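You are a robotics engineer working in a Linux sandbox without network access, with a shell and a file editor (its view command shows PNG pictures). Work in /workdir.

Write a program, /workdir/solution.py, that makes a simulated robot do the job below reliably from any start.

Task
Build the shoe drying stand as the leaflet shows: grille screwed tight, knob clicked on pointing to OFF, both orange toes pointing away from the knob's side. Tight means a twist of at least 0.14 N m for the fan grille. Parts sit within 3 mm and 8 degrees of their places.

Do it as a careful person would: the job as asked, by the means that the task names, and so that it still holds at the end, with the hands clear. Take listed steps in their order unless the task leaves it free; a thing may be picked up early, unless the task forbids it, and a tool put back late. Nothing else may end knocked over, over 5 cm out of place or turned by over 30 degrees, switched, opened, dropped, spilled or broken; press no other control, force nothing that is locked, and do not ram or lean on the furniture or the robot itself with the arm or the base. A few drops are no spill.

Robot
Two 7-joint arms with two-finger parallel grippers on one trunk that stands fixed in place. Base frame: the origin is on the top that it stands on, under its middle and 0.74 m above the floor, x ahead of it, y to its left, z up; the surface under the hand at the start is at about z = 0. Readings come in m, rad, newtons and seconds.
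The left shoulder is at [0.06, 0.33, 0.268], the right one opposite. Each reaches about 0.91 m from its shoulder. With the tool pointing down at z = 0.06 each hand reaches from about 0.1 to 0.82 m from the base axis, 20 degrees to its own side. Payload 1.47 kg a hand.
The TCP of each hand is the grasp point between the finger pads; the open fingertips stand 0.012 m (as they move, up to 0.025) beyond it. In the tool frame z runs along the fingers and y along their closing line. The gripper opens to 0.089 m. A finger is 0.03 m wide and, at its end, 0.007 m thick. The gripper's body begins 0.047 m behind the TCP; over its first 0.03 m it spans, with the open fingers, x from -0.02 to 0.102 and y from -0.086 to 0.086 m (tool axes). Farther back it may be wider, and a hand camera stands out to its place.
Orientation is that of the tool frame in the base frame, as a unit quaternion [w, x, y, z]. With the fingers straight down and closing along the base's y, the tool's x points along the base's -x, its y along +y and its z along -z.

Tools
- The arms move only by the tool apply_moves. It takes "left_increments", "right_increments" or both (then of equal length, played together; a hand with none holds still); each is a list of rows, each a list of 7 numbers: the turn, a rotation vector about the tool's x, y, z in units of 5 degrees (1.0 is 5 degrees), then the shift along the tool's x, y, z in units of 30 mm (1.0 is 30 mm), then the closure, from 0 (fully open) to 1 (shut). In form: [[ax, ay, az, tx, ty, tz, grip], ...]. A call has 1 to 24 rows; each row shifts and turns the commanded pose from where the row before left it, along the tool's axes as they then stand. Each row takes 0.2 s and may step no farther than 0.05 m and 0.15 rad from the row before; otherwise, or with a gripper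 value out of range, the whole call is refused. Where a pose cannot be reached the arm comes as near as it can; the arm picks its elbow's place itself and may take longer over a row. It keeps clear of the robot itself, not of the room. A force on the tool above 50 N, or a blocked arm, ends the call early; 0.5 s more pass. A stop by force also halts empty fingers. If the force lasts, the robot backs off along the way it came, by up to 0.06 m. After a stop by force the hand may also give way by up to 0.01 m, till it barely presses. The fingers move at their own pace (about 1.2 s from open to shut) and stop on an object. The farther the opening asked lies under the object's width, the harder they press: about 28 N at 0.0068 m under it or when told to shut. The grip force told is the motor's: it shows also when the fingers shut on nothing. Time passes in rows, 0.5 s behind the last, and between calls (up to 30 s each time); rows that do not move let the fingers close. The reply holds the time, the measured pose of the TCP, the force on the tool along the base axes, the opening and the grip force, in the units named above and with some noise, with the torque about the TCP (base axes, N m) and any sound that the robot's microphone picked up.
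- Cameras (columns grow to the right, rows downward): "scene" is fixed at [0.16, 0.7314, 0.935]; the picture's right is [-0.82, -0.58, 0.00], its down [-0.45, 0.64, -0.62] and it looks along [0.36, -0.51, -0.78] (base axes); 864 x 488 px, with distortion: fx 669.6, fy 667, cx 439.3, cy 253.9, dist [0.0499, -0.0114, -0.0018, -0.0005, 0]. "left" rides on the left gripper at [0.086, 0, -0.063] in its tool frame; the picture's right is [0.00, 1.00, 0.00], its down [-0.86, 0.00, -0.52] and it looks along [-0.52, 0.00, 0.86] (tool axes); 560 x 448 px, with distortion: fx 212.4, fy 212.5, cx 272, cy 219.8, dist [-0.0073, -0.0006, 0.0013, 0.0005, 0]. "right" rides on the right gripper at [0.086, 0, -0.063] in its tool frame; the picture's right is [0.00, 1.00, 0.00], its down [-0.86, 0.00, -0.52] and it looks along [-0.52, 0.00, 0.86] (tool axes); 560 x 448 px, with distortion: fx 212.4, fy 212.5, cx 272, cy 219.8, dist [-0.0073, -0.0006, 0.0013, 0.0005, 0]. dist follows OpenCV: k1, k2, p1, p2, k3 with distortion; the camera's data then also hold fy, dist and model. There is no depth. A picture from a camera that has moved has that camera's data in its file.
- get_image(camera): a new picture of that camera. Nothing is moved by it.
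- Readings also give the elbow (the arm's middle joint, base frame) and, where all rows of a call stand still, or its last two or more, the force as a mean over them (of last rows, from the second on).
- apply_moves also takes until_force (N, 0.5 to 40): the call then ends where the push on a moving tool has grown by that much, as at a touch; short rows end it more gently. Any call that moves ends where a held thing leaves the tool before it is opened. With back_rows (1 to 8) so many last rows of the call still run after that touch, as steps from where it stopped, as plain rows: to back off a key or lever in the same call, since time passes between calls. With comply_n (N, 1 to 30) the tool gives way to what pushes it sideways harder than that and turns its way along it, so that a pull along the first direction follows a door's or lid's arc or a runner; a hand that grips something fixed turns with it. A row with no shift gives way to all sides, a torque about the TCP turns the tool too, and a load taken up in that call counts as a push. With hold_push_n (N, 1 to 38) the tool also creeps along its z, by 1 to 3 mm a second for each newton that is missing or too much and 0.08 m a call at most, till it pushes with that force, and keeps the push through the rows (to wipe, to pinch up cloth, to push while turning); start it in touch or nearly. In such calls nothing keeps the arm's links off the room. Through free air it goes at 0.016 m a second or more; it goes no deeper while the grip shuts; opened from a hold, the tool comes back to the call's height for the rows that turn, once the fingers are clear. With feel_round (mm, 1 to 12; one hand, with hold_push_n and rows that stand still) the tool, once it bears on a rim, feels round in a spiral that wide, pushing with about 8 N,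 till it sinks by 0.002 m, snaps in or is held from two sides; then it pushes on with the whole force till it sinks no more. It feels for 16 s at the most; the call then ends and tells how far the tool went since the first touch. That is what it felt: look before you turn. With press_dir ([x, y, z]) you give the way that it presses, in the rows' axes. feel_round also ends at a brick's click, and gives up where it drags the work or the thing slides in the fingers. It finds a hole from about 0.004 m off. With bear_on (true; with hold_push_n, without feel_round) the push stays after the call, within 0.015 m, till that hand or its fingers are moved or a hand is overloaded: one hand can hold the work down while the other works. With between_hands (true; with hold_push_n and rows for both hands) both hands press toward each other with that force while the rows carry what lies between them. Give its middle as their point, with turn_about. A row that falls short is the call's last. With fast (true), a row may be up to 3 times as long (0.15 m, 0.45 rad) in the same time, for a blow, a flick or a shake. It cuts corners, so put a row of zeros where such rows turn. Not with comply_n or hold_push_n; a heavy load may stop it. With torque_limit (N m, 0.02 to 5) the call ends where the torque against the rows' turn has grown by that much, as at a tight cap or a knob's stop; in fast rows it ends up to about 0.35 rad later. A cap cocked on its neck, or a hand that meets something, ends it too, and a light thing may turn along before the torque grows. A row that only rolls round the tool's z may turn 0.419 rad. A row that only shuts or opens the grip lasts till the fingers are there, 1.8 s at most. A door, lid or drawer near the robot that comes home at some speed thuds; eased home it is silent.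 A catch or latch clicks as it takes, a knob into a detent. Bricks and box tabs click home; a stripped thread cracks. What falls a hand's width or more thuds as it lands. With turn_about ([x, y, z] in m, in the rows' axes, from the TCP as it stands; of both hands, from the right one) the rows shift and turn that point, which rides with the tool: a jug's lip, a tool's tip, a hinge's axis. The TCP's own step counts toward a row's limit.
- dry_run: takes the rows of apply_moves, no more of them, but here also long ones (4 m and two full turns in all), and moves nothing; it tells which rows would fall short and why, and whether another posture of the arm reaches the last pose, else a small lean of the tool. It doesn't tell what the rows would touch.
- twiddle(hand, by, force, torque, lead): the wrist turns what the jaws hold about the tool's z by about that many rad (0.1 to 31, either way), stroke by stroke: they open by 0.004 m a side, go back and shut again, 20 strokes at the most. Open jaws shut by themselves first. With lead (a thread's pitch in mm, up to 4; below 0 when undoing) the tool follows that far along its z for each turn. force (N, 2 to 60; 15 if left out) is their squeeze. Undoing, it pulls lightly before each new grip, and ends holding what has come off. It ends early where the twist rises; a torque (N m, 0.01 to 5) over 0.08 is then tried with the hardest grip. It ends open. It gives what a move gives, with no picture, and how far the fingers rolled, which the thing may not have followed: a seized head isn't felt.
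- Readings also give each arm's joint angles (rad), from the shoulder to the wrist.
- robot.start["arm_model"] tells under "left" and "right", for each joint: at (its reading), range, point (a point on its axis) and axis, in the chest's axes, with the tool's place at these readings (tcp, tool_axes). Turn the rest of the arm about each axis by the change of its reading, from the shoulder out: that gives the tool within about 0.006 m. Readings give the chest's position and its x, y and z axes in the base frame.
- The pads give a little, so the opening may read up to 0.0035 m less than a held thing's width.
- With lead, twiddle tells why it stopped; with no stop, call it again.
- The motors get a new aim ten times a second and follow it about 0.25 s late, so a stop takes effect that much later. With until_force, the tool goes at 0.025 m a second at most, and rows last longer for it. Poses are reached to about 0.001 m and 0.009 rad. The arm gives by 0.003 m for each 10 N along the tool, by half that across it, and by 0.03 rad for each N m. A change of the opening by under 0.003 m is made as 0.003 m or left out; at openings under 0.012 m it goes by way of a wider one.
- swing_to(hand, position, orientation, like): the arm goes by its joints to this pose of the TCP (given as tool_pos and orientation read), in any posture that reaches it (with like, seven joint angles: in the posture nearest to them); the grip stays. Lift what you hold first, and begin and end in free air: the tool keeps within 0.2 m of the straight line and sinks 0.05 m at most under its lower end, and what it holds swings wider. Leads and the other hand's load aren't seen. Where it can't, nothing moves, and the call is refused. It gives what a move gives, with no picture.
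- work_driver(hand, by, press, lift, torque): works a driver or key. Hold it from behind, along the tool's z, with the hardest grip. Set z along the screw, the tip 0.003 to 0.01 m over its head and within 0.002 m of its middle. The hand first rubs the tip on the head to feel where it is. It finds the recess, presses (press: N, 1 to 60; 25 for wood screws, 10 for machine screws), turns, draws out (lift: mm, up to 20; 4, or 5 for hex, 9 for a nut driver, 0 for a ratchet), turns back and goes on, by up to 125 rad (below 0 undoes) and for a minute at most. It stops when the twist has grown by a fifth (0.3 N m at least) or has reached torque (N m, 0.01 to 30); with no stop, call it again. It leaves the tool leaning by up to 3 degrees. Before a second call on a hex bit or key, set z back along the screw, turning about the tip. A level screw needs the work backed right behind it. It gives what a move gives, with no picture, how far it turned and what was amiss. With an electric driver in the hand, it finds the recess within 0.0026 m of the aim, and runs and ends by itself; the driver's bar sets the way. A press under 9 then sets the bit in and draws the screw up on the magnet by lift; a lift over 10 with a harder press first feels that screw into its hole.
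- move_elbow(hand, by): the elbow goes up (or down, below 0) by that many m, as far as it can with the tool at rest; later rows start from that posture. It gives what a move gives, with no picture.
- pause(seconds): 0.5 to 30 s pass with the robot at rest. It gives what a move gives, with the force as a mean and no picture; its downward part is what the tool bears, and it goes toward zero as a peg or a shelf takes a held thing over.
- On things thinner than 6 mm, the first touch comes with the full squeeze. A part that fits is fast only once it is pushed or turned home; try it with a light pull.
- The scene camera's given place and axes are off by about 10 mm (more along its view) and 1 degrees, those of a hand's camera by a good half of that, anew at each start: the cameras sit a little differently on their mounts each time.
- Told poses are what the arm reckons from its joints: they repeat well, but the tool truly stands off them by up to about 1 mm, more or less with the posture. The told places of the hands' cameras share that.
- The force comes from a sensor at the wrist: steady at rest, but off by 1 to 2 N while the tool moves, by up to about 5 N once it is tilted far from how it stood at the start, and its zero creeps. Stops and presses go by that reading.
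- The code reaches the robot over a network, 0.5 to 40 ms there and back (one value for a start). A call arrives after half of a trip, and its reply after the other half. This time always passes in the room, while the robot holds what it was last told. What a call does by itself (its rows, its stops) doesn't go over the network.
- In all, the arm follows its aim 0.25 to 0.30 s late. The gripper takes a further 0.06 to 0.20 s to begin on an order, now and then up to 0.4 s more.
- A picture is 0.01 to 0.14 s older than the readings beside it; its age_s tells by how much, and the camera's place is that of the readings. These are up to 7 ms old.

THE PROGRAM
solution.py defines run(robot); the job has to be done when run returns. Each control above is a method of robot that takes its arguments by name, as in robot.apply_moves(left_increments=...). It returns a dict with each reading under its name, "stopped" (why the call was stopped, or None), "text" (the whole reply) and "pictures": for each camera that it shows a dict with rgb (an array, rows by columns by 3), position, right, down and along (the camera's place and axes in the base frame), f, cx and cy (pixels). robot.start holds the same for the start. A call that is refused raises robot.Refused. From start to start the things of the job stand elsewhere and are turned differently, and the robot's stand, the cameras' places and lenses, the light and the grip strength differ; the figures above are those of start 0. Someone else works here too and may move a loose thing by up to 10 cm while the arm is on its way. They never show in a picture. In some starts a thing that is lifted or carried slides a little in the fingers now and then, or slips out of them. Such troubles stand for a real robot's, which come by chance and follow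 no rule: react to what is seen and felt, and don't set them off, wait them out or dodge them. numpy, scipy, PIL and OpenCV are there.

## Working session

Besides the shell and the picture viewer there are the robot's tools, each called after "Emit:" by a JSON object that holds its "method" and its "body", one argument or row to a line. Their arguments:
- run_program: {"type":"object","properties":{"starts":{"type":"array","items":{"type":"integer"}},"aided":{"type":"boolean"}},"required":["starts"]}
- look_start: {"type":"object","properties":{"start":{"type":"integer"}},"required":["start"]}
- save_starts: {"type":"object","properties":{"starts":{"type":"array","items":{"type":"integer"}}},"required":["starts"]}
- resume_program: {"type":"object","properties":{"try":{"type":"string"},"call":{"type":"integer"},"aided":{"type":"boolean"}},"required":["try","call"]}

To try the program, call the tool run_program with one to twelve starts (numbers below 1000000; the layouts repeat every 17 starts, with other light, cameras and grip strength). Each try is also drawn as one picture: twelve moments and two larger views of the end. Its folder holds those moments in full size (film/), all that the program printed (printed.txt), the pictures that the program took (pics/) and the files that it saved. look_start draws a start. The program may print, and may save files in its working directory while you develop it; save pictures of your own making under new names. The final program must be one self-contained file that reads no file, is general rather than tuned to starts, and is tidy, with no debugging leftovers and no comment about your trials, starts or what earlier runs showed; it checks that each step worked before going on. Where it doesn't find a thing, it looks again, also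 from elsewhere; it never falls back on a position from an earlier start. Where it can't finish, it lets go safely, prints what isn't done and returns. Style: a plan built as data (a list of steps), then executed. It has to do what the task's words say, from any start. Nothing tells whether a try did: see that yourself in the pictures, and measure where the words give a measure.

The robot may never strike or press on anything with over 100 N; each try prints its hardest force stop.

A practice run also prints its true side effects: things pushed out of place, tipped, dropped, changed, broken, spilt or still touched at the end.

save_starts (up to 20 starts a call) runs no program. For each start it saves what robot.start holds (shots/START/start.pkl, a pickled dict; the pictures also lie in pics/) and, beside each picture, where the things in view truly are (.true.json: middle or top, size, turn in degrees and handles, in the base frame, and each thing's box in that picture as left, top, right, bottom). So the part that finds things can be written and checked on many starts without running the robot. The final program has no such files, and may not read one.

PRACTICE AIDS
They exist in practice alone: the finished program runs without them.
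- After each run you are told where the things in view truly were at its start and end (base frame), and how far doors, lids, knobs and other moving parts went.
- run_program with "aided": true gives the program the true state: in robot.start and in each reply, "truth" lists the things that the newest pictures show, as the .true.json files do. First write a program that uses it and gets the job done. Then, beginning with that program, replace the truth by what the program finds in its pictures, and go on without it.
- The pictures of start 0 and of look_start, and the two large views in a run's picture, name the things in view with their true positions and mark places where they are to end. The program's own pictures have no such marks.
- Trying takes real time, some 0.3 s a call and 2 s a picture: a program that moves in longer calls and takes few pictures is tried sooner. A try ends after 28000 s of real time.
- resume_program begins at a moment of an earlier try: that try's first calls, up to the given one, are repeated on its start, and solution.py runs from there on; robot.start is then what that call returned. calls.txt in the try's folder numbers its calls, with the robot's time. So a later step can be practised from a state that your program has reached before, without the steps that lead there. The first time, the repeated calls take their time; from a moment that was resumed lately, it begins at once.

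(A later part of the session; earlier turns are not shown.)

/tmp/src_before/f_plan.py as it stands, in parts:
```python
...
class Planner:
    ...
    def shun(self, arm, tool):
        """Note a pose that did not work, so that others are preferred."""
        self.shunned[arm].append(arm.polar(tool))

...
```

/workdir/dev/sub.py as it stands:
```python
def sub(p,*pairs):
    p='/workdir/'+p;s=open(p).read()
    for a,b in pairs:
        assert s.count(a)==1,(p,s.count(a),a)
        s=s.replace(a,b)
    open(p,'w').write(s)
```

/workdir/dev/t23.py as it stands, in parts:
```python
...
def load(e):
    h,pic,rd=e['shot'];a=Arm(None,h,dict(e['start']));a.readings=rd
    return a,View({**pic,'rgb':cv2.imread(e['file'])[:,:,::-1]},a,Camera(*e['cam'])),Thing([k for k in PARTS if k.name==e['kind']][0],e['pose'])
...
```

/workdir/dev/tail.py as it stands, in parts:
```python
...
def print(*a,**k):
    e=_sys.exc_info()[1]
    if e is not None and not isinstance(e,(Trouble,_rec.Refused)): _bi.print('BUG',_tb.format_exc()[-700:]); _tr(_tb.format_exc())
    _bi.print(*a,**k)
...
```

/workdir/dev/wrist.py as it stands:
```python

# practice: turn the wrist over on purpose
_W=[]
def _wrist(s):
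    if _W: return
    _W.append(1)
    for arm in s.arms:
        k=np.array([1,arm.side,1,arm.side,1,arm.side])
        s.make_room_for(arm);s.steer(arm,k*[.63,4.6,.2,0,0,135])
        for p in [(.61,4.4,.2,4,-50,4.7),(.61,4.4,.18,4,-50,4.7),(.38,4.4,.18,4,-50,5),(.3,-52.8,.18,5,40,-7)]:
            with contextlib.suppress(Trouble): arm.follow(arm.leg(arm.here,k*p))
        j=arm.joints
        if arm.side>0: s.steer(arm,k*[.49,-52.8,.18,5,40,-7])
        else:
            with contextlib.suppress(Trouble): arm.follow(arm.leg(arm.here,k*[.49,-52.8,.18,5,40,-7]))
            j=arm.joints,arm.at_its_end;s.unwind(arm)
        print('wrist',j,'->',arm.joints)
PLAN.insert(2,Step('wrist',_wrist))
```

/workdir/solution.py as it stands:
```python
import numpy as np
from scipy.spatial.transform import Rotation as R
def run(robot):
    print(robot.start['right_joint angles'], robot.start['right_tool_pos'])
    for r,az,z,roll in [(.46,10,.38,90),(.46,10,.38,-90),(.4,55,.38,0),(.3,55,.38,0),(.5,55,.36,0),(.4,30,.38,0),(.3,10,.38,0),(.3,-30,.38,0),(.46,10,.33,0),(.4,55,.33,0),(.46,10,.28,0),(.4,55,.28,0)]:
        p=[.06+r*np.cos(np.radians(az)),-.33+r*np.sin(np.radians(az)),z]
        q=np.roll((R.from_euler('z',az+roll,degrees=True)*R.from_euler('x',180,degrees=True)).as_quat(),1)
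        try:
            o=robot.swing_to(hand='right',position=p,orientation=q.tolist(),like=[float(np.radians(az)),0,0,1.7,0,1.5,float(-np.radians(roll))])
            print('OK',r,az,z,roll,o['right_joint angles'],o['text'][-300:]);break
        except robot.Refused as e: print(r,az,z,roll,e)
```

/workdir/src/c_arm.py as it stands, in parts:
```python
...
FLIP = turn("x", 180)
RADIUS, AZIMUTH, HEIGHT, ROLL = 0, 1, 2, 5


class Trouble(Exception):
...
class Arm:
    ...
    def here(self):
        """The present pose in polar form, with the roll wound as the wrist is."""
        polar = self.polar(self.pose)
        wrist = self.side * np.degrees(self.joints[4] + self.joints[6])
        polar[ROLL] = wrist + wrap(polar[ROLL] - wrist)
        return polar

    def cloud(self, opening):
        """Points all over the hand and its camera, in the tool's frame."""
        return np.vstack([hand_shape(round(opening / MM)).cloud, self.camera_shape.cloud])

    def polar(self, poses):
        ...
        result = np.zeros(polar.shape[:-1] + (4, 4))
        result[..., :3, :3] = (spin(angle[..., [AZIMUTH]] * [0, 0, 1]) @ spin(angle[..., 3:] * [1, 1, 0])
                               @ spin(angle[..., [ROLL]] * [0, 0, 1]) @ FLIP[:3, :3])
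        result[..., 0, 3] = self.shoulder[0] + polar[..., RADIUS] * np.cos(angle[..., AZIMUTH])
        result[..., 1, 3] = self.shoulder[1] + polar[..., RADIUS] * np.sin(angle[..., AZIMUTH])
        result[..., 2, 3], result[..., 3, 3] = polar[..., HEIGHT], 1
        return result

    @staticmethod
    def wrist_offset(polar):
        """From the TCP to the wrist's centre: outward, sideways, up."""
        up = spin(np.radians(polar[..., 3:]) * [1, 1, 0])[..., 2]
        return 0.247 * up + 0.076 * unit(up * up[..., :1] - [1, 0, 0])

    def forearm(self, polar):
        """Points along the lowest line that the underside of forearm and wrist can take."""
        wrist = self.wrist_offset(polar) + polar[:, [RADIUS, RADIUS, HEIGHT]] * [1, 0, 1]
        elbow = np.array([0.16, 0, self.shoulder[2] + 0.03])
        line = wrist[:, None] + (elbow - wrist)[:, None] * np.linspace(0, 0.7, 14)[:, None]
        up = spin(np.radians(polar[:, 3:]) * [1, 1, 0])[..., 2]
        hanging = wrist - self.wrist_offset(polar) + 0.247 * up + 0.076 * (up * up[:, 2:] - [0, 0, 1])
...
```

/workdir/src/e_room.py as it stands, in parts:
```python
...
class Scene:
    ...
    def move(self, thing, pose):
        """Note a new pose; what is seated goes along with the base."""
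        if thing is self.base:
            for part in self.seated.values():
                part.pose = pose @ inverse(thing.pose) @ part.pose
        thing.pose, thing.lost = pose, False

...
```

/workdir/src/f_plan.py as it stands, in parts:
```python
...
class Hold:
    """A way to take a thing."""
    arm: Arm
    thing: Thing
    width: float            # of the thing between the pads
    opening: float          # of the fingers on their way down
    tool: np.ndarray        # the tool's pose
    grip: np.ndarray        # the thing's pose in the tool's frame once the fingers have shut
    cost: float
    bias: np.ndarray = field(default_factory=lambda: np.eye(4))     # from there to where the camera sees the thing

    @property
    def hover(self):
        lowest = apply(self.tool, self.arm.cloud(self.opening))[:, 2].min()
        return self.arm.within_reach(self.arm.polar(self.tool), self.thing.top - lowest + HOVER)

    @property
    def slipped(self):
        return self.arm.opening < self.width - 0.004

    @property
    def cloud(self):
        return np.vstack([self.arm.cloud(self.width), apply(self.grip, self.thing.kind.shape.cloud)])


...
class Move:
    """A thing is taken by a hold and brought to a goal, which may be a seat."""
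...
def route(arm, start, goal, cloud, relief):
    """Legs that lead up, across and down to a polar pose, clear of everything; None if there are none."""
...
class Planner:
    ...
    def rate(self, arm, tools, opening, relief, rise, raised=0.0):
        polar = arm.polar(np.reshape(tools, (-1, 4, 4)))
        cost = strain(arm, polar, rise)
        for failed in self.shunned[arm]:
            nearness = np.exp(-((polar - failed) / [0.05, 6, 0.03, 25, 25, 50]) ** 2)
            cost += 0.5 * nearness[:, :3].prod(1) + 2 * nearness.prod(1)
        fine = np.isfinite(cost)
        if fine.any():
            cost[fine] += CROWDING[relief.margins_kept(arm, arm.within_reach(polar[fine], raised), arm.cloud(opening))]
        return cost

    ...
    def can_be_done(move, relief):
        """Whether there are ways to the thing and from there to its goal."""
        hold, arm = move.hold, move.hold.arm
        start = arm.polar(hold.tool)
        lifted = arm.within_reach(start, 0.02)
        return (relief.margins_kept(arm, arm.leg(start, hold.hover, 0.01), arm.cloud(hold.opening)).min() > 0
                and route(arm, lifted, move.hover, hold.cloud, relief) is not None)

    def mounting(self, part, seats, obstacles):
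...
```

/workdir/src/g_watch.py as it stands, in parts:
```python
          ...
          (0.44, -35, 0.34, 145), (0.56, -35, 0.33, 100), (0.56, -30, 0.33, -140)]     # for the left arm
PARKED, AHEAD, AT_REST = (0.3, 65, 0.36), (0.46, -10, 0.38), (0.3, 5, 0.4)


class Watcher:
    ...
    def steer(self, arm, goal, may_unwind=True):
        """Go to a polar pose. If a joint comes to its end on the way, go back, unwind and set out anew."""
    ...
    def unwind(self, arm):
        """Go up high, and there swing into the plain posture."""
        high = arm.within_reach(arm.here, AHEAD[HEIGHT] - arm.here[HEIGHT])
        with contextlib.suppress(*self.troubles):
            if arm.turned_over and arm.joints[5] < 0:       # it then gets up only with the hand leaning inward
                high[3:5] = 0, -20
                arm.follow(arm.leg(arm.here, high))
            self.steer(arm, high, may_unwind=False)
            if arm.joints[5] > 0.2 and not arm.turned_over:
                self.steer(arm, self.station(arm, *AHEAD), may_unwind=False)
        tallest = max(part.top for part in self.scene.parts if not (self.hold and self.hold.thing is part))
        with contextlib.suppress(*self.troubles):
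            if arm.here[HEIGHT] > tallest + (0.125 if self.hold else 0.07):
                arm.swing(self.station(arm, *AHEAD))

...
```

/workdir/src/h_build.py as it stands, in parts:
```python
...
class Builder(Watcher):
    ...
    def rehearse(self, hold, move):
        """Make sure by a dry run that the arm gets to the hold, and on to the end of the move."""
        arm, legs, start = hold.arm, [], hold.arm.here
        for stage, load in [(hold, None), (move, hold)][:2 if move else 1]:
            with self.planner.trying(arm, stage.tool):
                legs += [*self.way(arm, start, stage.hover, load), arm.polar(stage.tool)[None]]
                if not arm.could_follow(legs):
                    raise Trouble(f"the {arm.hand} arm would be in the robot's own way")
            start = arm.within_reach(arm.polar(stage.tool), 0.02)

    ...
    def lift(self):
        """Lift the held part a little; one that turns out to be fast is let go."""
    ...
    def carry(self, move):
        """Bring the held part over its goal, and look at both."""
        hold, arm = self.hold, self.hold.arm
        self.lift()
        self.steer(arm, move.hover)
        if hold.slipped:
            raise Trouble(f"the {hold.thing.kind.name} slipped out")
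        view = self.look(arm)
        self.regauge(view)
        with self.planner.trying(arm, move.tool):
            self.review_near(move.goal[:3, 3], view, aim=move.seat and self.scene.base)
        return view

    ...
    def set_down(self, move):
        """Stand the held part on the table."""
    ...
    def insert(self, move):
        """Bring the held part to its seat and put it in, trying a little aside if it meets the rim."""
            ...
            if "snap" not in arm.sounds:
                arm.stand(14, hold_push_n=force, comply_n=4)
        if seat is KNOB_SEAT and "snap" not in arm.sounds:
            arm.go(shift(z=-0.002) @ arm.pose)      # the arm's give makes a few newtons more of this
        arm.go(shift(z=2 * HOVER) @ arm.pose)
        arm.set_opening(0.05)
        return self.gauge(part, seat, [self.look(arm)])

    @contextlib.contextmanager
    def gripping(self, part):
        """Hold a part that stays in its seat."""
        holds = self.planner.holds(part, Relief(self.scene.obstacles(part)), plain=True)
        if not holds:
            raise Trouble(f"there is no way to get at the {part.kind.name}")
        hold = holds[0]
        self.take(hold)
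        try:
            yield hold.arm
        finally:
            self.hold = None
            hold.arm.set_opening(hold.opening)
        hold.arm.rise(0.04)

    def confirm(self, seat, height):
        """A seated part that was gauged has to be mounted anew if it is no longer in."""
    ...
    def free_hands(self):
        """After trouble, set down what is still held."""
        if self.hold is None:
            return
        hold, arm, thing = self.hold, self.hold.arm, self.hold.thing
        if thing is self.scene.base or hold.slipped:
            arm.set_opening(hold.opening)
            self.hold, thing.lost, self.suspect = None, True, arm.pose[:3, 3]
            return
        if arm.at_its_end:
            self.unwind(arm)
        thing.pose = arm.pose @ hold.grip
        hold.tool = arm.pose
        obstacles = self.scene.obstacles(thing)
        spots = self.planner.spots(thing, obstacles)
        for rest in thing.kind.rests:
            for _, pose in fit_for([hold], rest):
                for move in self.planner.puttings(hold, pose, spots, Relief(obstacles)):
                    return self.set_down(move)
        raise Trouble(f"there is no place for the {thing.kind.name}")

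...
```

```bash
cd /workdir; cat > /tmp/e.py <<'E'
import sys; sys.path.insert(0,'dev')
from sub import sub
sub('src/c_arm.py',
("RADIUS, AZIMUTH, HEIGHT, ROLL = 0, 1, 2, 5\n","RADIUS, AZIMUTH, HEIGHT, ROLL = 0, 1, 2, 5\nPARKED, AHEAD, AT_REST = (0.3, 65, 0.36), (0.46, -10, 0.38), (0.3, 5, 0.4)      # for the left arm\n"),
('''    def cloud(self, opening):''','''    def station(self, radius, azimuth, height):
        return np.array([radius, self.side * azimuth, height, 0, 0, np.clip(self.here[ROLL], -120, 120)])

    def cloud(self, opening):'''))
sub('src/g_watch.py',
("PARKED, AHEAD, AT_REST = (0.3, 65, 0.36), (0.46, -10, 0.38), (0.3, 5, 0.4)\n",""),
('''    @staticmethod
    def station(arm, radius, azimuth, height):
        return np.array([radius, arm.side * azimuth, height, 0, 0, np.clip(arm.here[ROLL], -120, 120)])

''',''))
for f in 'src/g_watch.py','src/h_build.py':
    s=open(f).read().replace('self.station(arm, *','arm.station(*');open(f,'w').write(s)
sub('src/f_plan.py',
('''    bias: np.ndarray = field(default_factory=lambda: np.eye(4))     # from there to where the camera sees the thing
''','''    bias: np.ndarray = field(default_factory=lambda: np.eye(4))     # from there to where the camera sees the thing
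    setbacks: int = 0       # how often there has been trouble with the thing in the hand
'''),
('''    @contextlib.contextmanager
    def trying(self, arm, tool):
        """Note a pose if it leads to trouble, so that others are preferred from then on."""
        try:
            yield
        except Trouble:
            self.shunned[arm].append(arm.polar(tool))
            raise
''','''    def shun(self, arm, tool, for_good=False):
        """From now on prefer other poses to this one, or rule it out."""
        self.shunned[arm].append((arm.polar(tool), for_good))

    @contextlib.contextmanager
    def trying(self, arm, tool, for_good=False):
        """Shun a pose if it leads to trouble."""
        try:
            yield
        except Trouble:
            self.shun(arm, tool, for_good)
            raise
'''),
('''        for failed in self.shunned[arm]:''','''        for failed, for_good in self.shunned[arm]:'''),
('''2 * nearness.prod(1)
''','''2 * nearness.prod(1)
            cost[for_good & (nearness.prod(1) > 0.9)] = np.inf
'''),
('''                and route(arm, lifted, move.hover, hold.cloud, relief) is not None)''',
'''                and route(arm, lifted, move.hover, hold.cloud, relief) is not None
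                and route(arm, arm.station(*AHEAD), hold.hover, arm.cloud(hold.opening), relief) is not None)'''))
sub('src/h_build.py',
('''            with self.planner.trying(arm, stage.tool):
                legs''','''            with self.planner.trying(arm, hold.tool, for_good=True), self.planner.trying(arm, stage.tool):
                legs'''),
('''        self.lift()
        self.steer(arm, move.hover)
        if hold.slipped:''','''        self.lift()
        self.steer(arm, move.hover)
        if hold.slipped:'''),
('''        thing.pose = arm.pose @ hold.grip
        hold.tool = arm.pose
''','''        thing.pose = arm.pose @ hold.grip
        hold.setbacks += 1
        if hold.setbacks % 2 == 0:
            self.planner.shun(arm, hold.tool, for_good=True)
            return self.set_down(Move(hold, hold.tool @ hold.grip, hold.cost))
'''),
('''"""After trouble, set down what is still held."""''','''"""After trouble, set down what is still held: by turns on a free place, and back where it came from."""'''))
E
python /tmp/e.py; grep -n "hold.tool\b" src/*.py | cut -c1-150
```

```text
src/f_plan.py:217:                tools = [shift(*offset * share) @ hold.tool for share in shares]
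src/f_plan.py:226:        start = arm.polar(hold.tool)
src/f_plan.py:329:            tools = [shift(*offset * share) @ hold.tool for share in (0.3, 0.6, 1)]
src/h_build.py:21:            with self.planner.trying(arm, hold.tool, for_good=True), self.planner.trying(arm, stage.tool):
src/h_build.py:34:        with self.planner.trying(arm, hold.tool):
src/h_build.py:38:            self.review_near(hold.tool[:3, 3], self.look(arm),
src/h_build.py:41:                tool = shift(*(thing.pose - planned)[:3, 3]) @ hold.tool
src/h_build.py:43:                tool = thing.pose @ inverse(planned) @ hold.tool
src/h_build.py:44:            if gap(tool, hold.tool)[0] > LEEWAY:
src/h_build.py:52:        with self.planner.trying(arm, hold.tool):
src/h_build.py:121:        was_lying = (self.hold.tool @ self.hold.grip)[2, 2] < 0.98
src/h_build.py:142:        part.pose = shift(*(arm.pose - move.hold.tool)[:2, 3]) @ part.pose
src/h_build.py:288:            self.planner.shun(arm, hold.tool, for_good=True)
src/h_build.py:289:            return self.set_down(Move(hold, hold.tool @ hold.grip, hold.cost))
```

```bash
cd /workdir; ls runs/044_start139; cat dev/build.sh; grep -h "_rng=np.random\|_left=\[\|_rng.random()<\|near=_rng" runs/044_start139/*.py | cut -c1-200; df -h /workdir | tail -1
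```

```text
calls.txt
cams.pkl
film
film.png
pics
printed.txt
rec.pkl
solution.py
trace.txt
updates.pkl
#!/bin/bash
# build.sh | build.sh final | build.sh inject "DROPS=3;CHANCE=.4;NEAR=(-.05,.05);KINDS=None;SEED=0"
cd /workdir
if [ "$1" = final ]; then cat src/*.py > solution.py
elif [ "$1" = inject ]; then (cat src/*.py dev/tail.py; echo "$2"; cat dev/inject.py) > solution.py
else cat src/*.py dev/tail.py $1 > solution.py; fi
python -m py_compile solution.py && rm -rf __pycache__ && wc -l solution.py
_rng=None; _left=[DROPS]
    if _rng is None: _rng=np.random.default_rng(int(abs(s.scene.base.pose[0,3])*1e6)+SEED)
    if move.seat and _left[0]>0 and _rng.random()<CHANCE and (KINDS is None or move.seat.kind.name in KINDS):
        _plan.update(b=s,arm=move.hold.arm,near=_rng.uniform(*NEAR),skip=_rng.integers(0,3),move=move)
/dev/vda        252G  5.7G   76G   8% /
```

```bash
cd /workdir; grep -h "^DROPS" runs/044_start139/solution.py; dev/build.sh inject "$(grep -h '^DROPS' runs/044_start139/solution.py)"; cat dev/wrist.py >> solution.py; cd dev; python t32.py 2>&1 | head -3; timeout 500 python restage_sim.py 12
```

```text
DROPS=3;CHANCE=.3;NEAR=(.03,.3);KINDS=None;SEED=7
2466 solution.py
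right [ 0.32  6.84  0.03  0.96 -9.95  5.49] [ 0.32  6.84  0.06  0.96 -9.95  5.49] [   0.3   -65.02    0.36    0.2    -0.36 -120.14] 0.0259 0.064 [  0.41  41.97   0.03  -2.07  -9.78 -11.97]
all 0.0259 [4] True
all 0.064 [5] True
1 2 2 2 1 1 1 1 1 2 1 2 12.947447776794434
```

Emit:
{"method": "run_program", "body": {
  "starts": [139,140,142,143,144,145],
  "aided": true
}}

```text
start 139: the program ran to its end; ended at 1604 s after 854 calls; force stops 0; side effects: none; picture: runs/046_start139/film.png
truly, at the start (base frame, m): drying stand base middle [0.49, 0.05, 0.039], turned -90.0 degrees; long air duct middle [0.66, -0.021, 0.048], turned -147.0 degrees; long air duct middle [0.471, -0.164, 0.048], turned -87.0 degrees; long air duct middle [0.351, 0.2, 0.048], turned 124.0 degrees; long air duct middle [0.346, -0.033, 0.048], turned 80.0 degrees; short air duct middle [0.305, 0.325, 0.036], turned -13.0 degrees; shoe nozzle middle [0.222, 0.135, 0.029], turned -157.0 degrees; glove paddle middle [0.551, 0.44, 0.04], turned -171.0 degrees; short air duct middle [0.467, -0.25, 0.036], turned 173.0 degrees; shoe nozzle middle [0.72, -0.14, 0.029], turned -26.0 degrees; glove paddle middle [0.617, -0.131, 0.04], turned -151.0 degrees; fan wheel middle [0.326, 0.397, 0.017], turned -64.0 degrees; odor filter middle [0.256, -0.195, 0.023], turned 58.0 degrees; fan grille middle [0.445, 0.356, 0.011], turned 115.0 degrees; timer knob middle [0.324, -0.307, 0.009], turned 16.0 degrees
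truly, at the end (base frame, m): drying stand base middle [0.49, 0.05, 0.039], turned -90.0 degrees; long air duct middle [0.535, -0.013, 0.1], turned -180.0 degrees; long air duct middle [0.536, 0.112, 0.1], turned 1.0 degrees; long air duct middle [0.449, 0.18, 0.1], turned 90.0 degrees; long air duct middle [0.449, -0.081, 0.1], turned 0.0 degrees; short air duct middle [0.536, 0.112, 0.168], turned 1.0 degrees; shoe nozzle middle [0.55, 0.113, 0.216], turned -89.0 degrees; glove paddle middle [0.449, 0.18, 0.172], turned 90.0 degrees; short air duct middle [0.535, -0.013, 0.168], turned 90.0 degrees; shoe nozzle middle [0.549, -0.013, 0.216], turned -90.0 degrees; glove paddle middle [0.449, -0.081, 0.172], turned -90.0 degrees; fan wheel middle [0.457, 0.05, 0.069], turned -57.0 degrees; odor filter middle [0.454, 0.121, 0.075], turned 90.0 degrees; fan grille middle [0.458, 0.05, 0.082], turned 69.0 degrees; timer knob middle [0.445, -0.02, 0.061], turned -89.0 degrees
wrist [-0.241, 0.258, 1.276, 2.108, -0.208, 1.67, 0.127] -> [0.497, 0.932, 0.862, 1.072, -0.52, 2.082, 0.227]
wrist ([0.518, 0.923, 0.82, 1.066, -0.499, 2.082, 0.216], np.False_) -> [0.162, -0.045, 0.014, 1.655, 0.0, 1.532, -0.119]
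Trouble at 'put the fan wheel on its pin': the fan wheel is not where it was
drop knob: Trouble at 'set the knob on its shaft': injected
drop short duct: Trouble at 'put the short ducts on the rear long ducts': injected
drop paddle: Trouble at 'put the paddles on the front long ducts': injected
The stand is built.
CHECK worst 1.6 mm 1 deg
elbow 0.39 t=1604 cpu 260s calls 853 pics 156

start 140: the program ran to its end; ended at 1283 s after 762 calls; force stops 0; side effects: none; picture: runs/046_start140/film.png
truly, at the start (base frame, m): drying stand base middle [0.748, -0.189, 0.039], turned -132.0 degrees; long air duct middle [0.319, 0.074, 0.048], turned -1.0 degrees; long air duct middle [0.5, 0.046, 0.048], turned 155.0 degrees; long air duct middle [0.507, 0.223, 0.048], turned -5.0 degrees; long air duct middle [0.423, -0.169, 0.048], turned 132.0 degrees; short air duct middle [0.443, 0.096, 0.036], turned -177.0 degrees; shoe nozzle middle [0.54, 0.363, 0.029], turned -93.0 degrees; glove paddle middle [0.701, 0.189, 0.04], turned -128.0 degrees; short air duct middle [0.466, -0.361, 0.036], turned 124.0 degrees; shoe nozzle middle [0.516, -0.025, 0.029], turned 119.0 degrees; glove paddle middle [0.502, -0.178, 0.04], turned 5.0 degrees; fan wheel middle [0.356, -0.053, 0.017], turned 5.0 degrees; odor filter middle [0.42, -0.293, 0.023], turned -125.0 degrees; fan grille middle [0.324, -0.14, 0.011], turned 107.0 degrees; timer knob middle [0.464, 0.152, 0.009], turned 52.0 degrees
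truly, at the end (base frame, m): drying stand base middle [0.597, -0.189, 0.039], turned -128.0 degrees; long air duct middle [0.671, -0.169, 0.1], turned -38.0 degrees; long air duct middle [0.594, -0.266, 0.1], turned 52.0 degrees; long air duct middle [0.646, -0.062, 0.1], turned -38.0 degrees; long air duct middle [0.485, -0.266, 0.1], turned 141.0 degrees; short air duct middle [0.594, -0.266, 0.168], turned 142.0 degrees; shoe nozzle middle [0.682, -0.179, 0.216], turned -129.0 degrees; glove paddle middle [0.645, -0.062, 0.172], turned -128.0 degrees; short air duct middle [0.671, -0.169, 0.168], turned 141.0 degrees; shoe nozzle middle [0.605, -0.275, 0.216], turned -128.0 degrees; glove paddle middle [0.485, -0.266, 0.172], turned 51.0 degrees; odor filter middle [0.613, -0.111, 0.075], turned 52.0 degrees; fan grille middle [0.572, -0.169, 0.082], turned -155.0 degrees; timer knob middle [0.518, -0.216, 0.061], turned -129.0 degrees
wrist [-0.138, 0.229, 1.161, 2.094, -0.18, 1.672, 0.099] -> [0.511, 0.916, 0.827, 1.079, -0.497, 2.073, 0.213]
wrist ([0.511, 0.918, 0.829, 1.079, -0.503, 2.077, 0.215], np.False_) -> [0.124, -0.049, 0.047, 1.66, 0.005, 1.527, -0.126]
Trouble at 'have the base within reach': the base is not where it was
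Trouble at 'lay out the parts that are hard to get at': the left arm stopped in row 3 (left hand): the held thing left the tool
drop grille: Trouble at 'set the grille on the housing': injected
drop grille: Trouble at 'set the grille on the housing': injected
drop rear long duct: Trouble at 'put the long ducts on the base': injected
The stand is built.
CHECK worst 1.9 mm 1 deg
elbow 0.35 t=1283 cpu 169s calls 761 pics 153

start 142: the program ran to its end; ended at 1744 s after 938 calls; force stops 0; side effects: none; picture: runs/046_start142/film.png
truly, at the start (base frame, m): drying stand base middle [0.612, 0.025, 0.039], turned -93.0 degrees; long air duct middle [0.504, 0.296, 0.048], turned 66.0 degrees; long air duct middle [0.779, -0.304, 0.048], turned 145.0 degrees; long air duct middle [0.356, 0.315, 0.048], turned 51.0 degrees; long air duct middle [0.859, -0.156, 0.048], turned -134.0 degrees; short air duct middle [0.453, 0.364, 0.036], turned 159.0 degrees; shoe nozzle middle [0.476, 0.153, 0.029], turned 21.0 degrees; glove paddle middle [0.655, 0.343, 0.04], turned 175.0 degrees; short air duct middle [0.807, -0.033, 0.036], turned 153.0 degrees; shoe nozzle middle [0.409, -0.225, 0.029], turned -82.0 degrees; glove paddle middle [0.683, -0.198, 0.04], turned -154.0 degrees; fan wheel middle [0.759, 0.142, 0.017], turned 41.0 degrees; odor filter middle [0.59, -0.288, 0.023], turned 122.0 degrees; fan grille middle [0.405, 0.03, 0.011], turned 74.0 degrees; timer knob middle [0.414, -0.09, 0.009], turned 171.0 degrees
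truly, at the end (base frame, m): drying stand base middle [0.576, 0.089, 0.039], turned -92.0 degrees; long air duct middle [0.62, 0.025, 0.1], turned -93.0 degrees; long air duct middle [0.531, -0.04, 0.1], turned 178.0 degrees; long air duct middle [0.624, 0.149, 0.1], turned 88.0 degrees; long air duct middle [0.541, 0.22, 0.1], turned -92.0 degrees; short air duct middle [0.624, 0.149, 0.168], turned 177.0 degrees; shoe nozzle middle [0.633, 0.023, 0.216], turned -93.0 degrees; glove paddle middle [0.531, -0.04, 0.172], turned 88.0 degrees; short air duct middle [0.619, 0.024, 0.168], turned 87.0 degrees; shoe nozzle middle [0.638, 0.148, 0.216], turned -93.0 degrees; glove paddle middle [0.54, 0.22, 0.172], turned 88.0 degrees; fan wheel middle [0.544, 0.09, 0.069], turned -39.0 degrees; odor filter middle [0.543, 0.162, 0.076], turned 88.0 degrees; fan grille middle [0.544, 0.09, 0.082], turned -8.0 degrees; timer knob middle [0.529, 0.02, 0.061], turned -90.0 degrees
wrist [-0.099, 0.18, 1.107, 2.107, -0.15, 1.662, 0.058] -> [0.524, 0.908, 0.803, 1.077, -0.485, 2.07, 0.204]
wrist ([0.511, 0.923, 0.834, 1.077, -0.504, 2.079, 0.215], np.False_) -> [-0.152, -0.052, 0.312, 1.662, 0.019, 1.527, -0.136]
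Trouble at 'have the base within reach': the base is not where it was
drop fan wheel: Trouble at 'put the fan wheel on its pin': injected
drop fan wheel: Trouble at 'put the fan wheel on its pin': injected
drop fan wheel: Trouble at 'put the fan wheel on its pin': injected
Trouble at 'put the nozzles on the short ducts, toes away from the knob's side': the left arm stopped in row 6 (left hand): the held thing left the tool
Trouble at 'put the nozzles on the short ducts, toes away from the knob's side': the right arm stopped in row 4 (right hand): the held thing left the tool
The stand is built.
CHECK worst 2.2 mm 2 deg
elbow 0.32 t=1744 cpu 279s calls 937 pics 169

start 143: the program ran to its end; ended at 1191 s after 712 calls; force stops 0; side effects: none; picture: runs/046_start143/film.png
truly, at the start (base frame, m): drying stand base middle [0.455, -0.272, 0.039], turned 118.0 degrees; long air duct middle [0.383, 0.067, 0.048], turned 146.0 degrees; long air duct middle [0.275, -0.424, 0.048], turned 133.0 degrees; long air duct middle [0.712, 0.194, 0.048], turned -57.0 degrees; long air duct middle [0.149, -0.22, 0.048], turned 171.0 degrees; short air duct middle [0.614, 0.122, 0.036], turned -82.0 degrees; shoe nozzle middle [0.587, -0.107, 0.029], turned -144.0 degrees; glove paddle middle [0.398, -0.005, 0.04], turned -117.0 degrees; short air duct middle [0.238, -0.305, 0.036], turned 139.0 degrees; shoe nozzle middle [0.198, -0.116, 0.029], turned -123.0 degrees; glove paddle middle [0.268, -0.064, 0.04], turned 28.0 degrees; fan wheel middle [0.633, 0.041, 0.017], turned 13.0 degrees; odor filter middle [0.5, 0.052, 0.023], turned 42.0 degrees; fan grille middle [0.292, 0.101, 0.011], turned 132.0 degrees; timer knob middle [0.168, -0.389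, 0.009], turned 2.0 degrees
truly, at the end (base frame, m): drying stand base middle [0.455, -0.272, 0.039], turned 118.0 degrees; long air duct middle [0.385, -0.239, 0.1], turned -152.0 degrees; long air duct middle [0.551, -0.368, 0.1], turned -152.0 degrees; long air duct middle [0.429, -0.138, 0.1], turned -62.0 degrees; long air duct middle [0.443, -0.349, 0.1], turned 118.0 degrees; short air duct middle [0.385, -0.239, 0.168], turned -152.0 degrees; shoe nozzle middle [0.431, -0.355, 0.216], turned 118.0 degrees; glove paddle middle [0.429, -0.138, 0.172], turned -62.0 degrees; short air duct middle [0.443, -0.348, 0.168], turned -62.0 degrees; shoe nozzle middle [0.372, -0.245, 0.216], turned 118.0 degrees; glove paddle middle [0.551, -0.368, 0.172], turned 118.0 degrees; fan wheel middle [0.483, -0.258, 0.069], turned 5.0 degrees; odor filter middle [0.52, -0.319, 0.075], turned 118.0 degrees; fan grille middle [0.483, -0.257, 0.082], turned -4.0 degrees; timer knob middle [0.462, -0.189, 0.061], turned 118.0 degrees
wrist [-0.119, 0.192, 1.136, 2.107, -0.161, 1.662, 0.07] -> [0.515, 0.913, 0.815, 1.075, -0.492, 2.072, 0.206]
Trouble at 'wrist': no free way for the right arm
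drop grille: Trouble at 'set the grille on the housing': injected
drop front long duct: Trouble at 'put the long ducts on the base': injected
drop rear long duct: Trouble at 'put the long ducts on the base': injected
The stand is built.
CHECK worst 1.1 mm 0 deg
elbow 0.38 t=1191 cpu 96s calls 711 pics 128

start 144: the program ran to its end; ended at 1576 s after 877 calls; force stops 0; side effects: none; picture: runs/046_start144/film.png
truly, at the start (base frame, m): drying stand base middle [0.647, 0.006, 0.039], turned -91.0 degrees; long air duct middle [0.422, 0.136, 0.048], turned -129.0 degrees; long air duct middle [0.719, -0.23, 0.048], turned -179.0 degrees; long air duct middle [0.828, -0.001, 0.048], turned 100.0 degrees; long air duct middle [0.659, -0.283, 0.048], turned 93.0 degrees; short air duct middle [0.703, 0.365, 0.036], turned -42.0 degrees; shoe nozzle middle [0.571, 0.237, 0.029], turned -37.0 degrees; glove paddle middle [0.762, 0.211, 0.04], turned 86.0 degrees; short air duct middle [0.524, -0.296, 0.036], turned 175.0 degrees; shoe nozzle middle [0.776, -0.366, 0.029], turned -132.0 degrees; glove paddle middle [0.497, -0.055, 0.04], turned -75.0 degrees; fan wheel middle [0.352, 0.121, 0.017], turned -24.0 degrees; odor filter middle [0.446, -0.139, 0.023], turned -131.0 degrees; fan grille middle [0.474, 0.05, 0.011], turned 61.0 degrees; timer knob middle [0.613, -0.223, 0.009], turned 142.0 degrees
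truly, at the end (base frame, m): drying stand base middle [0.587, 0.005, 0.039], turned -89.0 degrees; long air duct middle [0.632, 0.068, 0.1], turned 91.0 degrees; long air duct middle [0.545, 0.135, 0.1], turned 91.0 degrees; long air duct middle [0.549, -0.125, 0.1], turned 91.0 degrees; long air duct middle [0.634, -0.056, 0.1], turned 1.0 degrees; short air duct middle [0.632, 0.068, 0.168], turned 1.0 degrees; shoe nozzle middle [0.646, 0.068, 0.216], turned -89.0 degrees; glove paddle middle [0.549, -0.125, 0.172], turned -89.0 degrees; short air duct middle [0.634, -0.056, 0.168], turned 1.0 degrees; shoe nozzle middle [0.648, -0.055, 0.216], turned -89.0 degrees; glove paddle middle [0.544, 0.135, 0.172], turned -89.0 degrees; fan wheel middle [0.555, 0.004, 0.069], turned -151.0 degrees; odor filter middle [0.55, 0.077, 0.075], turned -89.0 degrees; fan grille middle [0.555, 0.005, 0.082], turned 21.0 degrees; timer knob middle [0.543, -0.065, 0.061], turned -89.0 degrees
wrist [-0.134, 0.216, 1.152, 2.1, -0.171, 1.674, 0.084] -> [0.511, 0.911, 0.824, 1.082, -0.494, 2.073, 0.211]
wrist ([0.517, 0.918, 0.824, 1.073, -0.499, 2.077, 0.211], np.False_) -> [0.154, -0.045, 0.021, 1.658, -0.003, 1.531, -0.124]
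drop front long duct: Trouble at 'put the long ducts on the base': injected
drop rear long duct: Trouble at 'put the long ducts on the base': injected
drop rear long duct: Trouble at 'put the long ducts on the base': injected
The stand is built.
CHECK worst 1.0 mm 0 deg
elbow 0.35 t=1576 cpu 182s calls 876 pics 163

start 145: the program ran to its end; ended at 1664 s after 921 calls; force stops 1, the hardest at 64 N; side effects: none; picture: runs/046_start145/film.png
truly, at the start (base frame, m): drying stand base middle [0.541, -0.04, 0.039], turned -88.0 degrees; long air duct middle [0.386, -0.067, 0.048], turned 64.0 degrees; long air duct middle [0.681, -0.157, 0.048], turned 25.0 degrees; long air duct middle [0.524, 0.359, 0.048], turned -80.0 degrees; long air duct middle [0.516, -0.452, 0.048], turned 28.0 degrees; short air duct middle [0.348, 0.142, 0.036], turned -9.0 degrees; shoe nozzle middle [0.649, 0.181, 0.029], turned -84.0 degrees; glove paddle middle [0.544, 0.199, 0.04], turned -125.0 degrees; short air duct middle [0.465, -0.3, 0.036], turned 12.0 degrees; shoe nozzle middle [0.694, -0.316, 0.029], turned -69.0 degrees; glove paddle middle [0.433, -0.437, 0.04], turned -31.0 degrees; fan wheel middle [0.4, 0.067, 0.017], turned 13.0 degrees; odor filter middle [0.429, -0.221, 0.023], turned 6.0 degrees; fan grille middle [0.709, -0.024, 0.011], turned 65.0 degrees; timer knob middle [0.346, -0.147, 0.009], turned -126.0 degrees
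truly, at the end (base frame, m): drying stand base middle [0.54, -0.04, 0.039], turned -88.0 degrees; long air duct middle [0.504, -0.171, 0.1], turned 2.0 degrees; long air duct middle [0.584, 0.024, 0.1], turned 1.0 degrees; long air duct middle [0.496, 0.089, 0.1], turned -88.0 degrees; long air duct middle [0.588, -0.101, 0.1], turned 1.0 degrees; short air duct middle [0.584, 0.024, 0.168], turned 91.0 degrees; shoe nozzle middle [0.598, 0.024, 0.216], turned -89.0 degrees; glove paddle middle [0.504, -0.17, 0.172], turned 92.0 degrees; short air duct middle [0.588, -0.101, 0.168], turned 1.0 degrees; shoe nozzle middle [0.602, -0.1, 0.216], turned -89.0 degrees; glove paddle middle [0.496, 0.088, 0.172], turned 91.0 degrees; fan wheel middle [0.509, -0.041, 0.069], turned -30.0 degrees; odor filter middle [0.502, 0.031, 0.075], turned -88.0 degrees; fan grille middle [0.508, -0.041, 0.082], turned 99.0 degrees; timer knob middle [0.498, -0.111, 0.061], turned -88.0 degrees
wrist [-0.113, 0.188, 1.126, 2.108, -0.154, 1.667, 0.066] -> [0.52, 0.913, 0.813, 1.073, -0.487, 2.073, 0.202]
wrist ([0.485, 0.934, 0.883, 1.084, -0.531, 2.084, 0.237], np.False_) -> [0.061, -0.051, 0.106, 1.662, 0.009, 1.527, -0.133]
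drop grille: Trouble at 'set the grille on the housing': injected
drop grille: Trouble at 'set the grille on the housing': injected
Trouble at 'set the grille on the housing': the long duct is not where it was
Trouble at 'have both hands free': the right arm stopped in row 3 (right hand): the force on the tool passed its limit at 64 N (the readings are from after the stop)
Trouble at 'set the grille on the housing': the grille is not where it was
drop grille: Trouble at 'set the grille on the housing': injected
The stand is built.
CHECK worst 1.4 mm 1 deg
elbow 0.11 t=1664 cpu 131s calls 920 pics 158
```

```bash
cd /workdir; grep -n "TROUBLE" runs/046_start145/trace.txt; awk '/long duct is not where/{print buf; f=25} {buf=a5"\n"a4"\n"a3"\n"a2"\n"a1"\n"$0; a5=a4;a4=a3;a3=a2;a2=a1;a1=$0} f>0{print; f--}' runs/046_start145/trace.txt | cut -c1-250
```

```text
32:!!! TROUBLE #134 p24 injected
68:!!! TROUBLE #235 p42 injected
97:!!! TROUBLE #329 p59 the long duct is not where it was
100:!!! TROUBLE #333 p59 the right arm stopped in row 3 (right hand): the force on the tool passed its limit at 64 N (the readings are from after the stop)
112:!!! TROUBLE #362 p65 the grille is not where it was
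160:!!! TROUBLE #498 p89 injected
  SWING right [-0.428, -0.056, 0.578, 1.655, 0.031, 1.538, 2.073]
     -> [-0.127, -0.052, 0.29, 1.662, 0.017, 1.525, 2.086] [   0.46    9.96    0.38    0.1    -0.21 -120.16]
    held p58 w=0.0592 err=[-0.2 -0.7  0.1] yaw=0 tilt=90 grip [-14.7   0.   19.3]
  SETDOWN [  0.42  56.04   0.02  -5.27 -59.77  -5.04]
    regauge p59 sup=0.49 SLID [ 0.4  0.  -2.3  0.  -2.4 -0. ] err=[-1.8 -2.2  1.4] yaw=0 tilt=1
      refit long duct p59 n1 0.14/58 err=[ 3.2 -1.   0.4] yaw=18.5 tilt=0
!!! TROUBLE #329 p59 the long duct is not where it was
  SETDOWN [  0.41  46.35   0.02   5.06 -62.23   4.65]
    #333 r {} z=0.086 F=[0.0, 0.1, 4.8] M=[-0.15, -0.13, -0.03] w=0.0592 the force on the tool passed its limit at 64 N (the readings are from after the stop)
!!! TROUBLE #333 p59 the right arm stopped in row 3 (right hand): the force on the tool passed its limit at 64 N (the readings are from after the stop)
  SETDOWN [  0.38  56.     0.04 -16.66  24.95  33.73]
    regauge p60 sup=0.20  err=[0.  1.1 2.8] yaw=0 tilt=89
    #340 r {'until_force': 3} z=0.0396 F=[-0.8, -0.5, 0.8] M=[0.1, -0.09, -0.01] w=0.0592 force
LOOK AT [ 0.27 -0.02  0.03]
   U6 found long duct in base [ 0.033 -0.154  0.048] tilt 0 err=[ 1.1 -1.1  0.4] yaw=0.7 tilt=0
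   U6 found grille in base [-0.023 -0.271  0.03 ] tilt 90 err=[-0.2 -0.9  0.1] yaw=0 tilt=90
TAKE #351 t=660.6 grille left [  0.42 -60.46   0.04  14.85  26.07 -29.66] cost 0.6
  SWING left [1.731, 0.344, -1.815, 1.639, 0.33, 1.593, -0.787]
     -> [0.452, -0.049, -0.269, 1.658, -0.01, 1.532, -0.517] [  0.46  -9.98   0.38  -0.21   0.15 -30.15]
      refit grille p65 n1 0.23/580 err=[-0.2  0.3  0.1] yaw=0 tilt=90
      refit grille p65 n1 0.20/580 err=[-0.4  0.   0.1] yaw=0 tilt=90
!!! TROUBLE #362 p65 the grille is not where it was
LOOK AT [ 0.27 -0.03  0.03]
  SWING right [0.244, -0.045, -0.066, 1.656, -0.005, 1.529, 2.096]
     -> [0.244, -0.052, -0.068, 1.663, -0.003, 1.525, 2.096] [   0.46    9.97    0.38   -0.01   -0.26 -119.92]
   U7 found grille in base [-0.023 -0.271  0.03 ] tilt 90 err=[-0.4 -0.8  0.1] yaw=0 tilt=90
TAKE #376 t=723.0 grille right [   0.36   54.44    0.04   17.36  -24.47 -144.64] cost 1.7
      refit grille p70 n1 0.26/588 err=[-0.9 -0.8  0.1] yaw=0 tilt=90
      refit grille p70 n1 0.25/587 err=[-1.  -0.8  0.1] yaw=0 tilt=90
    held p70 w=0.0596 err=[-0.4 -0.8  0.1] yaw=0 tilt=90 grip [-14.7   0.   19.3]
  SETDOWN [  0.39  61.19   0.02  28.91 -52.58  28.81]
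```

```bash
cd /workdir; sed -n 85,92p runs/046_start145/trace.txt | cut -c1-200; cat > /tmp/j.py <<'E'
import sys,pickle
s,L=pickle.load(open(f'runs/{sys.argv[1]}/rec.pkl','rb'));h=sys.argv[2]
for i in range(int(sys.argv[3]),int(sys.argv[4])):
    n,k,r=L[i]
    if isinstance(r,dict): print(i+1,n[:6],len(k.get(h+'_increments',[])),r.get(h+'_joint angles'),r.get(h+'_elbow'),r.get(h+'_tool_pos'),r.get(h+'_ft_force'), r['text'][:100] if n=='dry_run' else '')
    else: print(i+1,n,r)
E
python /tmp/j.py 046_start145 right 315 342; python - <<'E'
import pickle
s,L=pickle.load(open('/workdir/runs/046_start145/rec.pkl','rb'))
print(L[332][2]['text'][:1500]); print(L[332][1])
E
```

```text
    #296 l {'until_force': 3} z=0.0406 F=[0.5, 1.0, 1.5] M=[-0.21, 0.06, 0.05] w=0.058 force
LOOK AT [ 0.28 -0.03  0.03]
  SWING right [0.202, -0.044, -0.023, 1.655, -0.007, 1.532, -0.319]
     -> [0.201, -0.044, -0.024, 1.653, -0.005, 1.534, -0.319] [ 0.46  9.95  0.38 -0.24  0.1  18.54]
   U5 found grille in base [-0.023 -0.267  0.03 ] tilt 90 err=[-0.5 -1.1  0.1] yaw=0 tilt=90
TAKE #312 t=592.2 grille right [  0.38  56.     0.04 -16.66  24.95  33.73] cost 0.5
  SWING right [-0.428, -0.056, 0.578, 1.655, 0.031, 1.538, 2.073]
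     -> [-0.127, -0.052, 0.29, 1.662, 0.017, 1.525, 2.086] [   0.46    9.96    0.38    0.1    -0.21 -120.16]
316 dry_ru 6 None None None None every row is in reach
317 dry_ru 11 None None None None every row is in reach
318 apply_ 15 [0.152, 0.021, 0.529, 1.56, -0.145, 1.801, 0.787] [0.107, -0.2959, 0.5599] [0.4077, -0.0975, 0.3797] [-0.3, -0.1, 0.2] 
319 apply_ 14 [0.4, 0.11, 0.791, 1.503, -0.283, 2.042, -0.421] [0.1089, -0.2691, 0.5548] [0.273, -0.0151, 0.3806] [-0.3, -0.6, 0.0] 
320 apply_ 7 [0.396, 0.33, 0.763, 2.084, -0.422, 1.356, -0.175] [0.1669, -0.2462, 0.5328] [0.2721, -0.0152, 0.1079] [-0.4, -0.4, -0.2] 
321 apply_ 1 [0.394, 0.328, 0.763, 2.086, -0.422, 1.354, -0.176] [0.1659, -0.2461, 0.5331] [0.272, -0.0153, 0.1078] [-0.4, -0.3, 0.4] 
322 get_im 0 None None None None 
323 apply_ 7 [0.452, 0.49, 0.691, 2.105, -0.539, 1.229, -0.075] [0.2019, -0.224, 0.5072] [0.2726, -0.0138, 0.0394] [-0.5, -0.3, 0.2] 
324 apply_ 1 [0.452, 0.49, 0.691, 2.107, -0.539, 1.229, -0.075] [0.2019, -0.224, 0.5072] [0.2728, -0.014, 0.0395] [-0.4, -0.4, 0.5] 
325 apply_ 2 [0.436, 0.44, 0.712, 2.105, -0.503, 1.264, -0.105] [0.1911, -0.2308, 0.516] [0.2726, -0.0141, 0.0596] [-0.5, -0.2, -0.2] 
326 apply_ 3 [0.384, 0.229, 0.777, 2.035, -0.349, 1.457, -0.251] [0.1419, -0.2569, 0.545] [0.2727, -0.0138, 0.1574] [-0.4, -0.5, -0.1] 
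327 apply_ 14 [0.407, 0.127, 0.716, 3.007, 0.276, -1.031, -0.098] [0.117, -0.2681, 0.5542] [0.2946, 0.017, 0.1579] [-0.4, -0.3, -0.2] 
328 apply_ 3 [0.579, 0.782, 0.48, 2.822, 0.201, -1.489, -0.29] [0.2471, -0.1789, 0.443] [0.2937, 0.0183, 0.0566] [-0.1, 0.0, -0.1] 
329 get_im 0 None None None None 
330 apply_ 2 [0.559, 0.677, 0.518, 2.868, 0.232, -1.429, -0.272] [0.2321, -0.192, 0.468] [0.2936, 0.0178, 0.0763] [-0.2, -0.3, -0.4] 
331 apply_ 2 [0.473, 0.25, 0.661, 2.983, 0.305, -1.126, -0.159] [0.145, -0.2499, 0.542] [0.2937, 0.0179, 0.1417] [-0.4, -0.2, -0.4] 
332 apply_ 2 [0.232, 0.291, 0.485, 3.009, -0.108, -1.201, -0.168] [0.18, -0.2771, 0.5348] [0.3452, -0.031, 0.1419] [-0.1, -0.5, -0.2] 
333 apply_ 3 [0.353, 0.738, 0.391, 2.852, -0.091, -1.525, -0.405] [0.272, -0.2311, 0.452] [0.35, -0.0203, 0.086] [0.0, 0.1, 4.8] 
334 apply_ 2 [0.328, 0.628, 0.417, 2.897, -0.08, -1.463, -0.368] [0.2529, -0.2422, 0.477] [0.3495, -0.0218, 0.1051] [-0.2, -0.3, -0.5] 
335 apply_ 2 [0.272, 0.314, 0.487, 2.985, -0.063, -1.264, -0.243] [0.1829, -0.2699, 0.5321] [0.3493, -0.0216, 0.1555] [-0.1, -0.2, -0.1] 
336 apply_ 15 [1.164, 0.166, -0.052, 2.047, -0.215, 1.41, -0.367] [0.1019, -0.239, 0.548] [0.2723, -0.0144, 0.1562] [-0.4, -0.3, 0.1] 
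337 apply_ 3 [1.196, 0.305, -0.094, 2.124, -0.218, 1.194, -0.342] [0.115, -0.2029, 0.5321] [0.273, -0.0147, 0.0739] [-0.4, -0.1, 0.2] 
338 get_im 0 None None None None 
339 apply_ 3 [1.189, 0.36, -0.089, 2.135, -0.215, 1.134, -0.325] [0.1209, -0.191, 0.5239] [0.2723, -0.0152, 0.0484] [-0.4, -0.3, 0.0] 
340 apply_ 7 [1.185, 0.38, -0.086, 2.135, -0.222, 1.114, -0.325] [0.1231, -0.186, 0.521] [0.272, -0.0147, 0.0396] [-0.8, -0.5, 0.8] 
341 apply_ 1 [1.185, 0.38, -0.086, 2.135, -0.222, 1.114, -0.325] [0.1231, -0.186, 0.521] [0.272, -0.0148, 0.0396] [-0.6, -0.3, 0.3] 
342 apply_ 4 [1.18, 0.236, -0.072, 2.098, -0.218, 1.29, -0.353] [0.109, -0.2211, 0.5407] [0.2721, -0.0144, 0.1107] [-0.3, 0.0, 0.3] 
clock: 632.7
left_tool_pos: [0.1873, 0.602, 0.3585]
left_orientation: [0.002, 0.953, 0.303, 0.001]
left_ft_force: [-0.2, 0.1, 0.0]
left_torque: [-0.02, -0.06, -0.01]
left_opening: 0.0744
left_grip_force: 0.0
left_joint angles: [1.478, 0.648, -2.789, 2.194, 0.215, 1.569, -0.764]
left_elbow: [0.0911, 0.1951, 0.531]
right_tool_pos: [0.35, -0.0203, 0.086]
right_orientation: [-0.21, 0.743, 0.384, 0.506]
right_ft_force: [0.0, 0.1, 4.8]
right_torque: [-0.15, -0.13, -0.03]
right_opening: 0.0592
right_grip_force: 26.9
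right_joint angles: [0.353, 0.738, 0.391, 2.852, -0.091, -1.525, -0.405]
right_elbow: [0.272, -0.2311, 0.452]
right joints allow a turn about the tool's z of: [5.061, -3.84]
chest position: [0.0001, 0.0001, 0.2682]
chest axes: [[1.0, 0.0, 0.0001], [0.0, 1.0, 0.0], [-0.0001, 0.0, 1.0]]
stops so far: 1, the hardest at 64 N
stopped in row 3 (right hand): the force on the tool passed its limit at 64 N (the readings are from after the stop); the commanded pose is now the measured one
{'right_increments': [[0.025540905066201453, -0.02418573350008057, -0.014148213631394308, -0.8533773048246226, -0.0014733624644232743, 0.45030731156500187, 1.0], [2.312898859422271e-16, 1.2357805636992829e-17, 8.538213002545936e-17, -0.8417822469105312, 0.0, 0.4393378404014025, 1.0], [2.312898859422271e-16, 1.2357805636992829e-17, 8.538213002545936e-17, -0.8417822469105312, 0.0, 0.4393378404014039, 1.0]]}
```

```bash
cd /workdir; grep -n "ROOM_TO_WORK" src/*.py; sed -n '/^class Thing/,/^class /p' src/b_kit.py | head -50; python - <<'E'
import pickle
s,L=pickle.load(open('/workdir/runs/046_start145/rec.pkl','rb'))
for i,(n,k,r) in enumerate(L):
    for h in('left','right'):
        if isinstance(r,dict) and r.get(h+'_elbow',[0,0,1])[2]<.3 and (h+'_increments' in k or k.get('hand')==h): print(i+1,h,n,r[h+'_joint angles'],r[h+'_elbow'],r[h+'_tool_pos'])
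E
```

```text
src/b_kit.py:174:ROOM_TO_WORK = Kind("room to work", Shape([drum(140, 0, 10, steps=16)]))
src/h_build.py:150:        room = Thing(ROOM_TO_WORK, shift(*part.middle[:2]))
class Thing:
    kind: Kind
    pose: np.ndarray
    lost: bool = False

    @property
    def middle(self):
        return apply(self.pose, self.kind.shape.middle)

    @property
    def top(self):
        return apply(self.pose, self.kind.shape.points)[:, 2].max()

    @property
    def upright(self):
        return self.pose[2, 2] > 0.98


@dataclass(eq=False)
class Seat:
426 left apply_moves [-0.152, -1.532, 2.054, 2.787, 3.061, 0.867, -1.391] [-0.2228, 0.2399, 0.2551] [0.2663, -0.0361, 0.0436]
427 left apply_moves [0.213, -2.019, 2.356, 2.779, 3.067, 0.888, -0.759] [-0.19, 0.3459, 0.1081] [0.2653, -0.0368, 0.0348]
428 left apply_moves [0.213, -2.019, 2.356, 2.779, 3.067, 0.888, -0.759] [-0.19, 0.3459, 0.1081] [0.2653, -0.0368, 0.0347]
429 left apply_moves [0.059, -1.85, 1.988, 2.896, 2.803, 1.0, -0.935] [-0.218, 0.2979, 0.1669] [0.2656, -0.0367, 0.1071]
```

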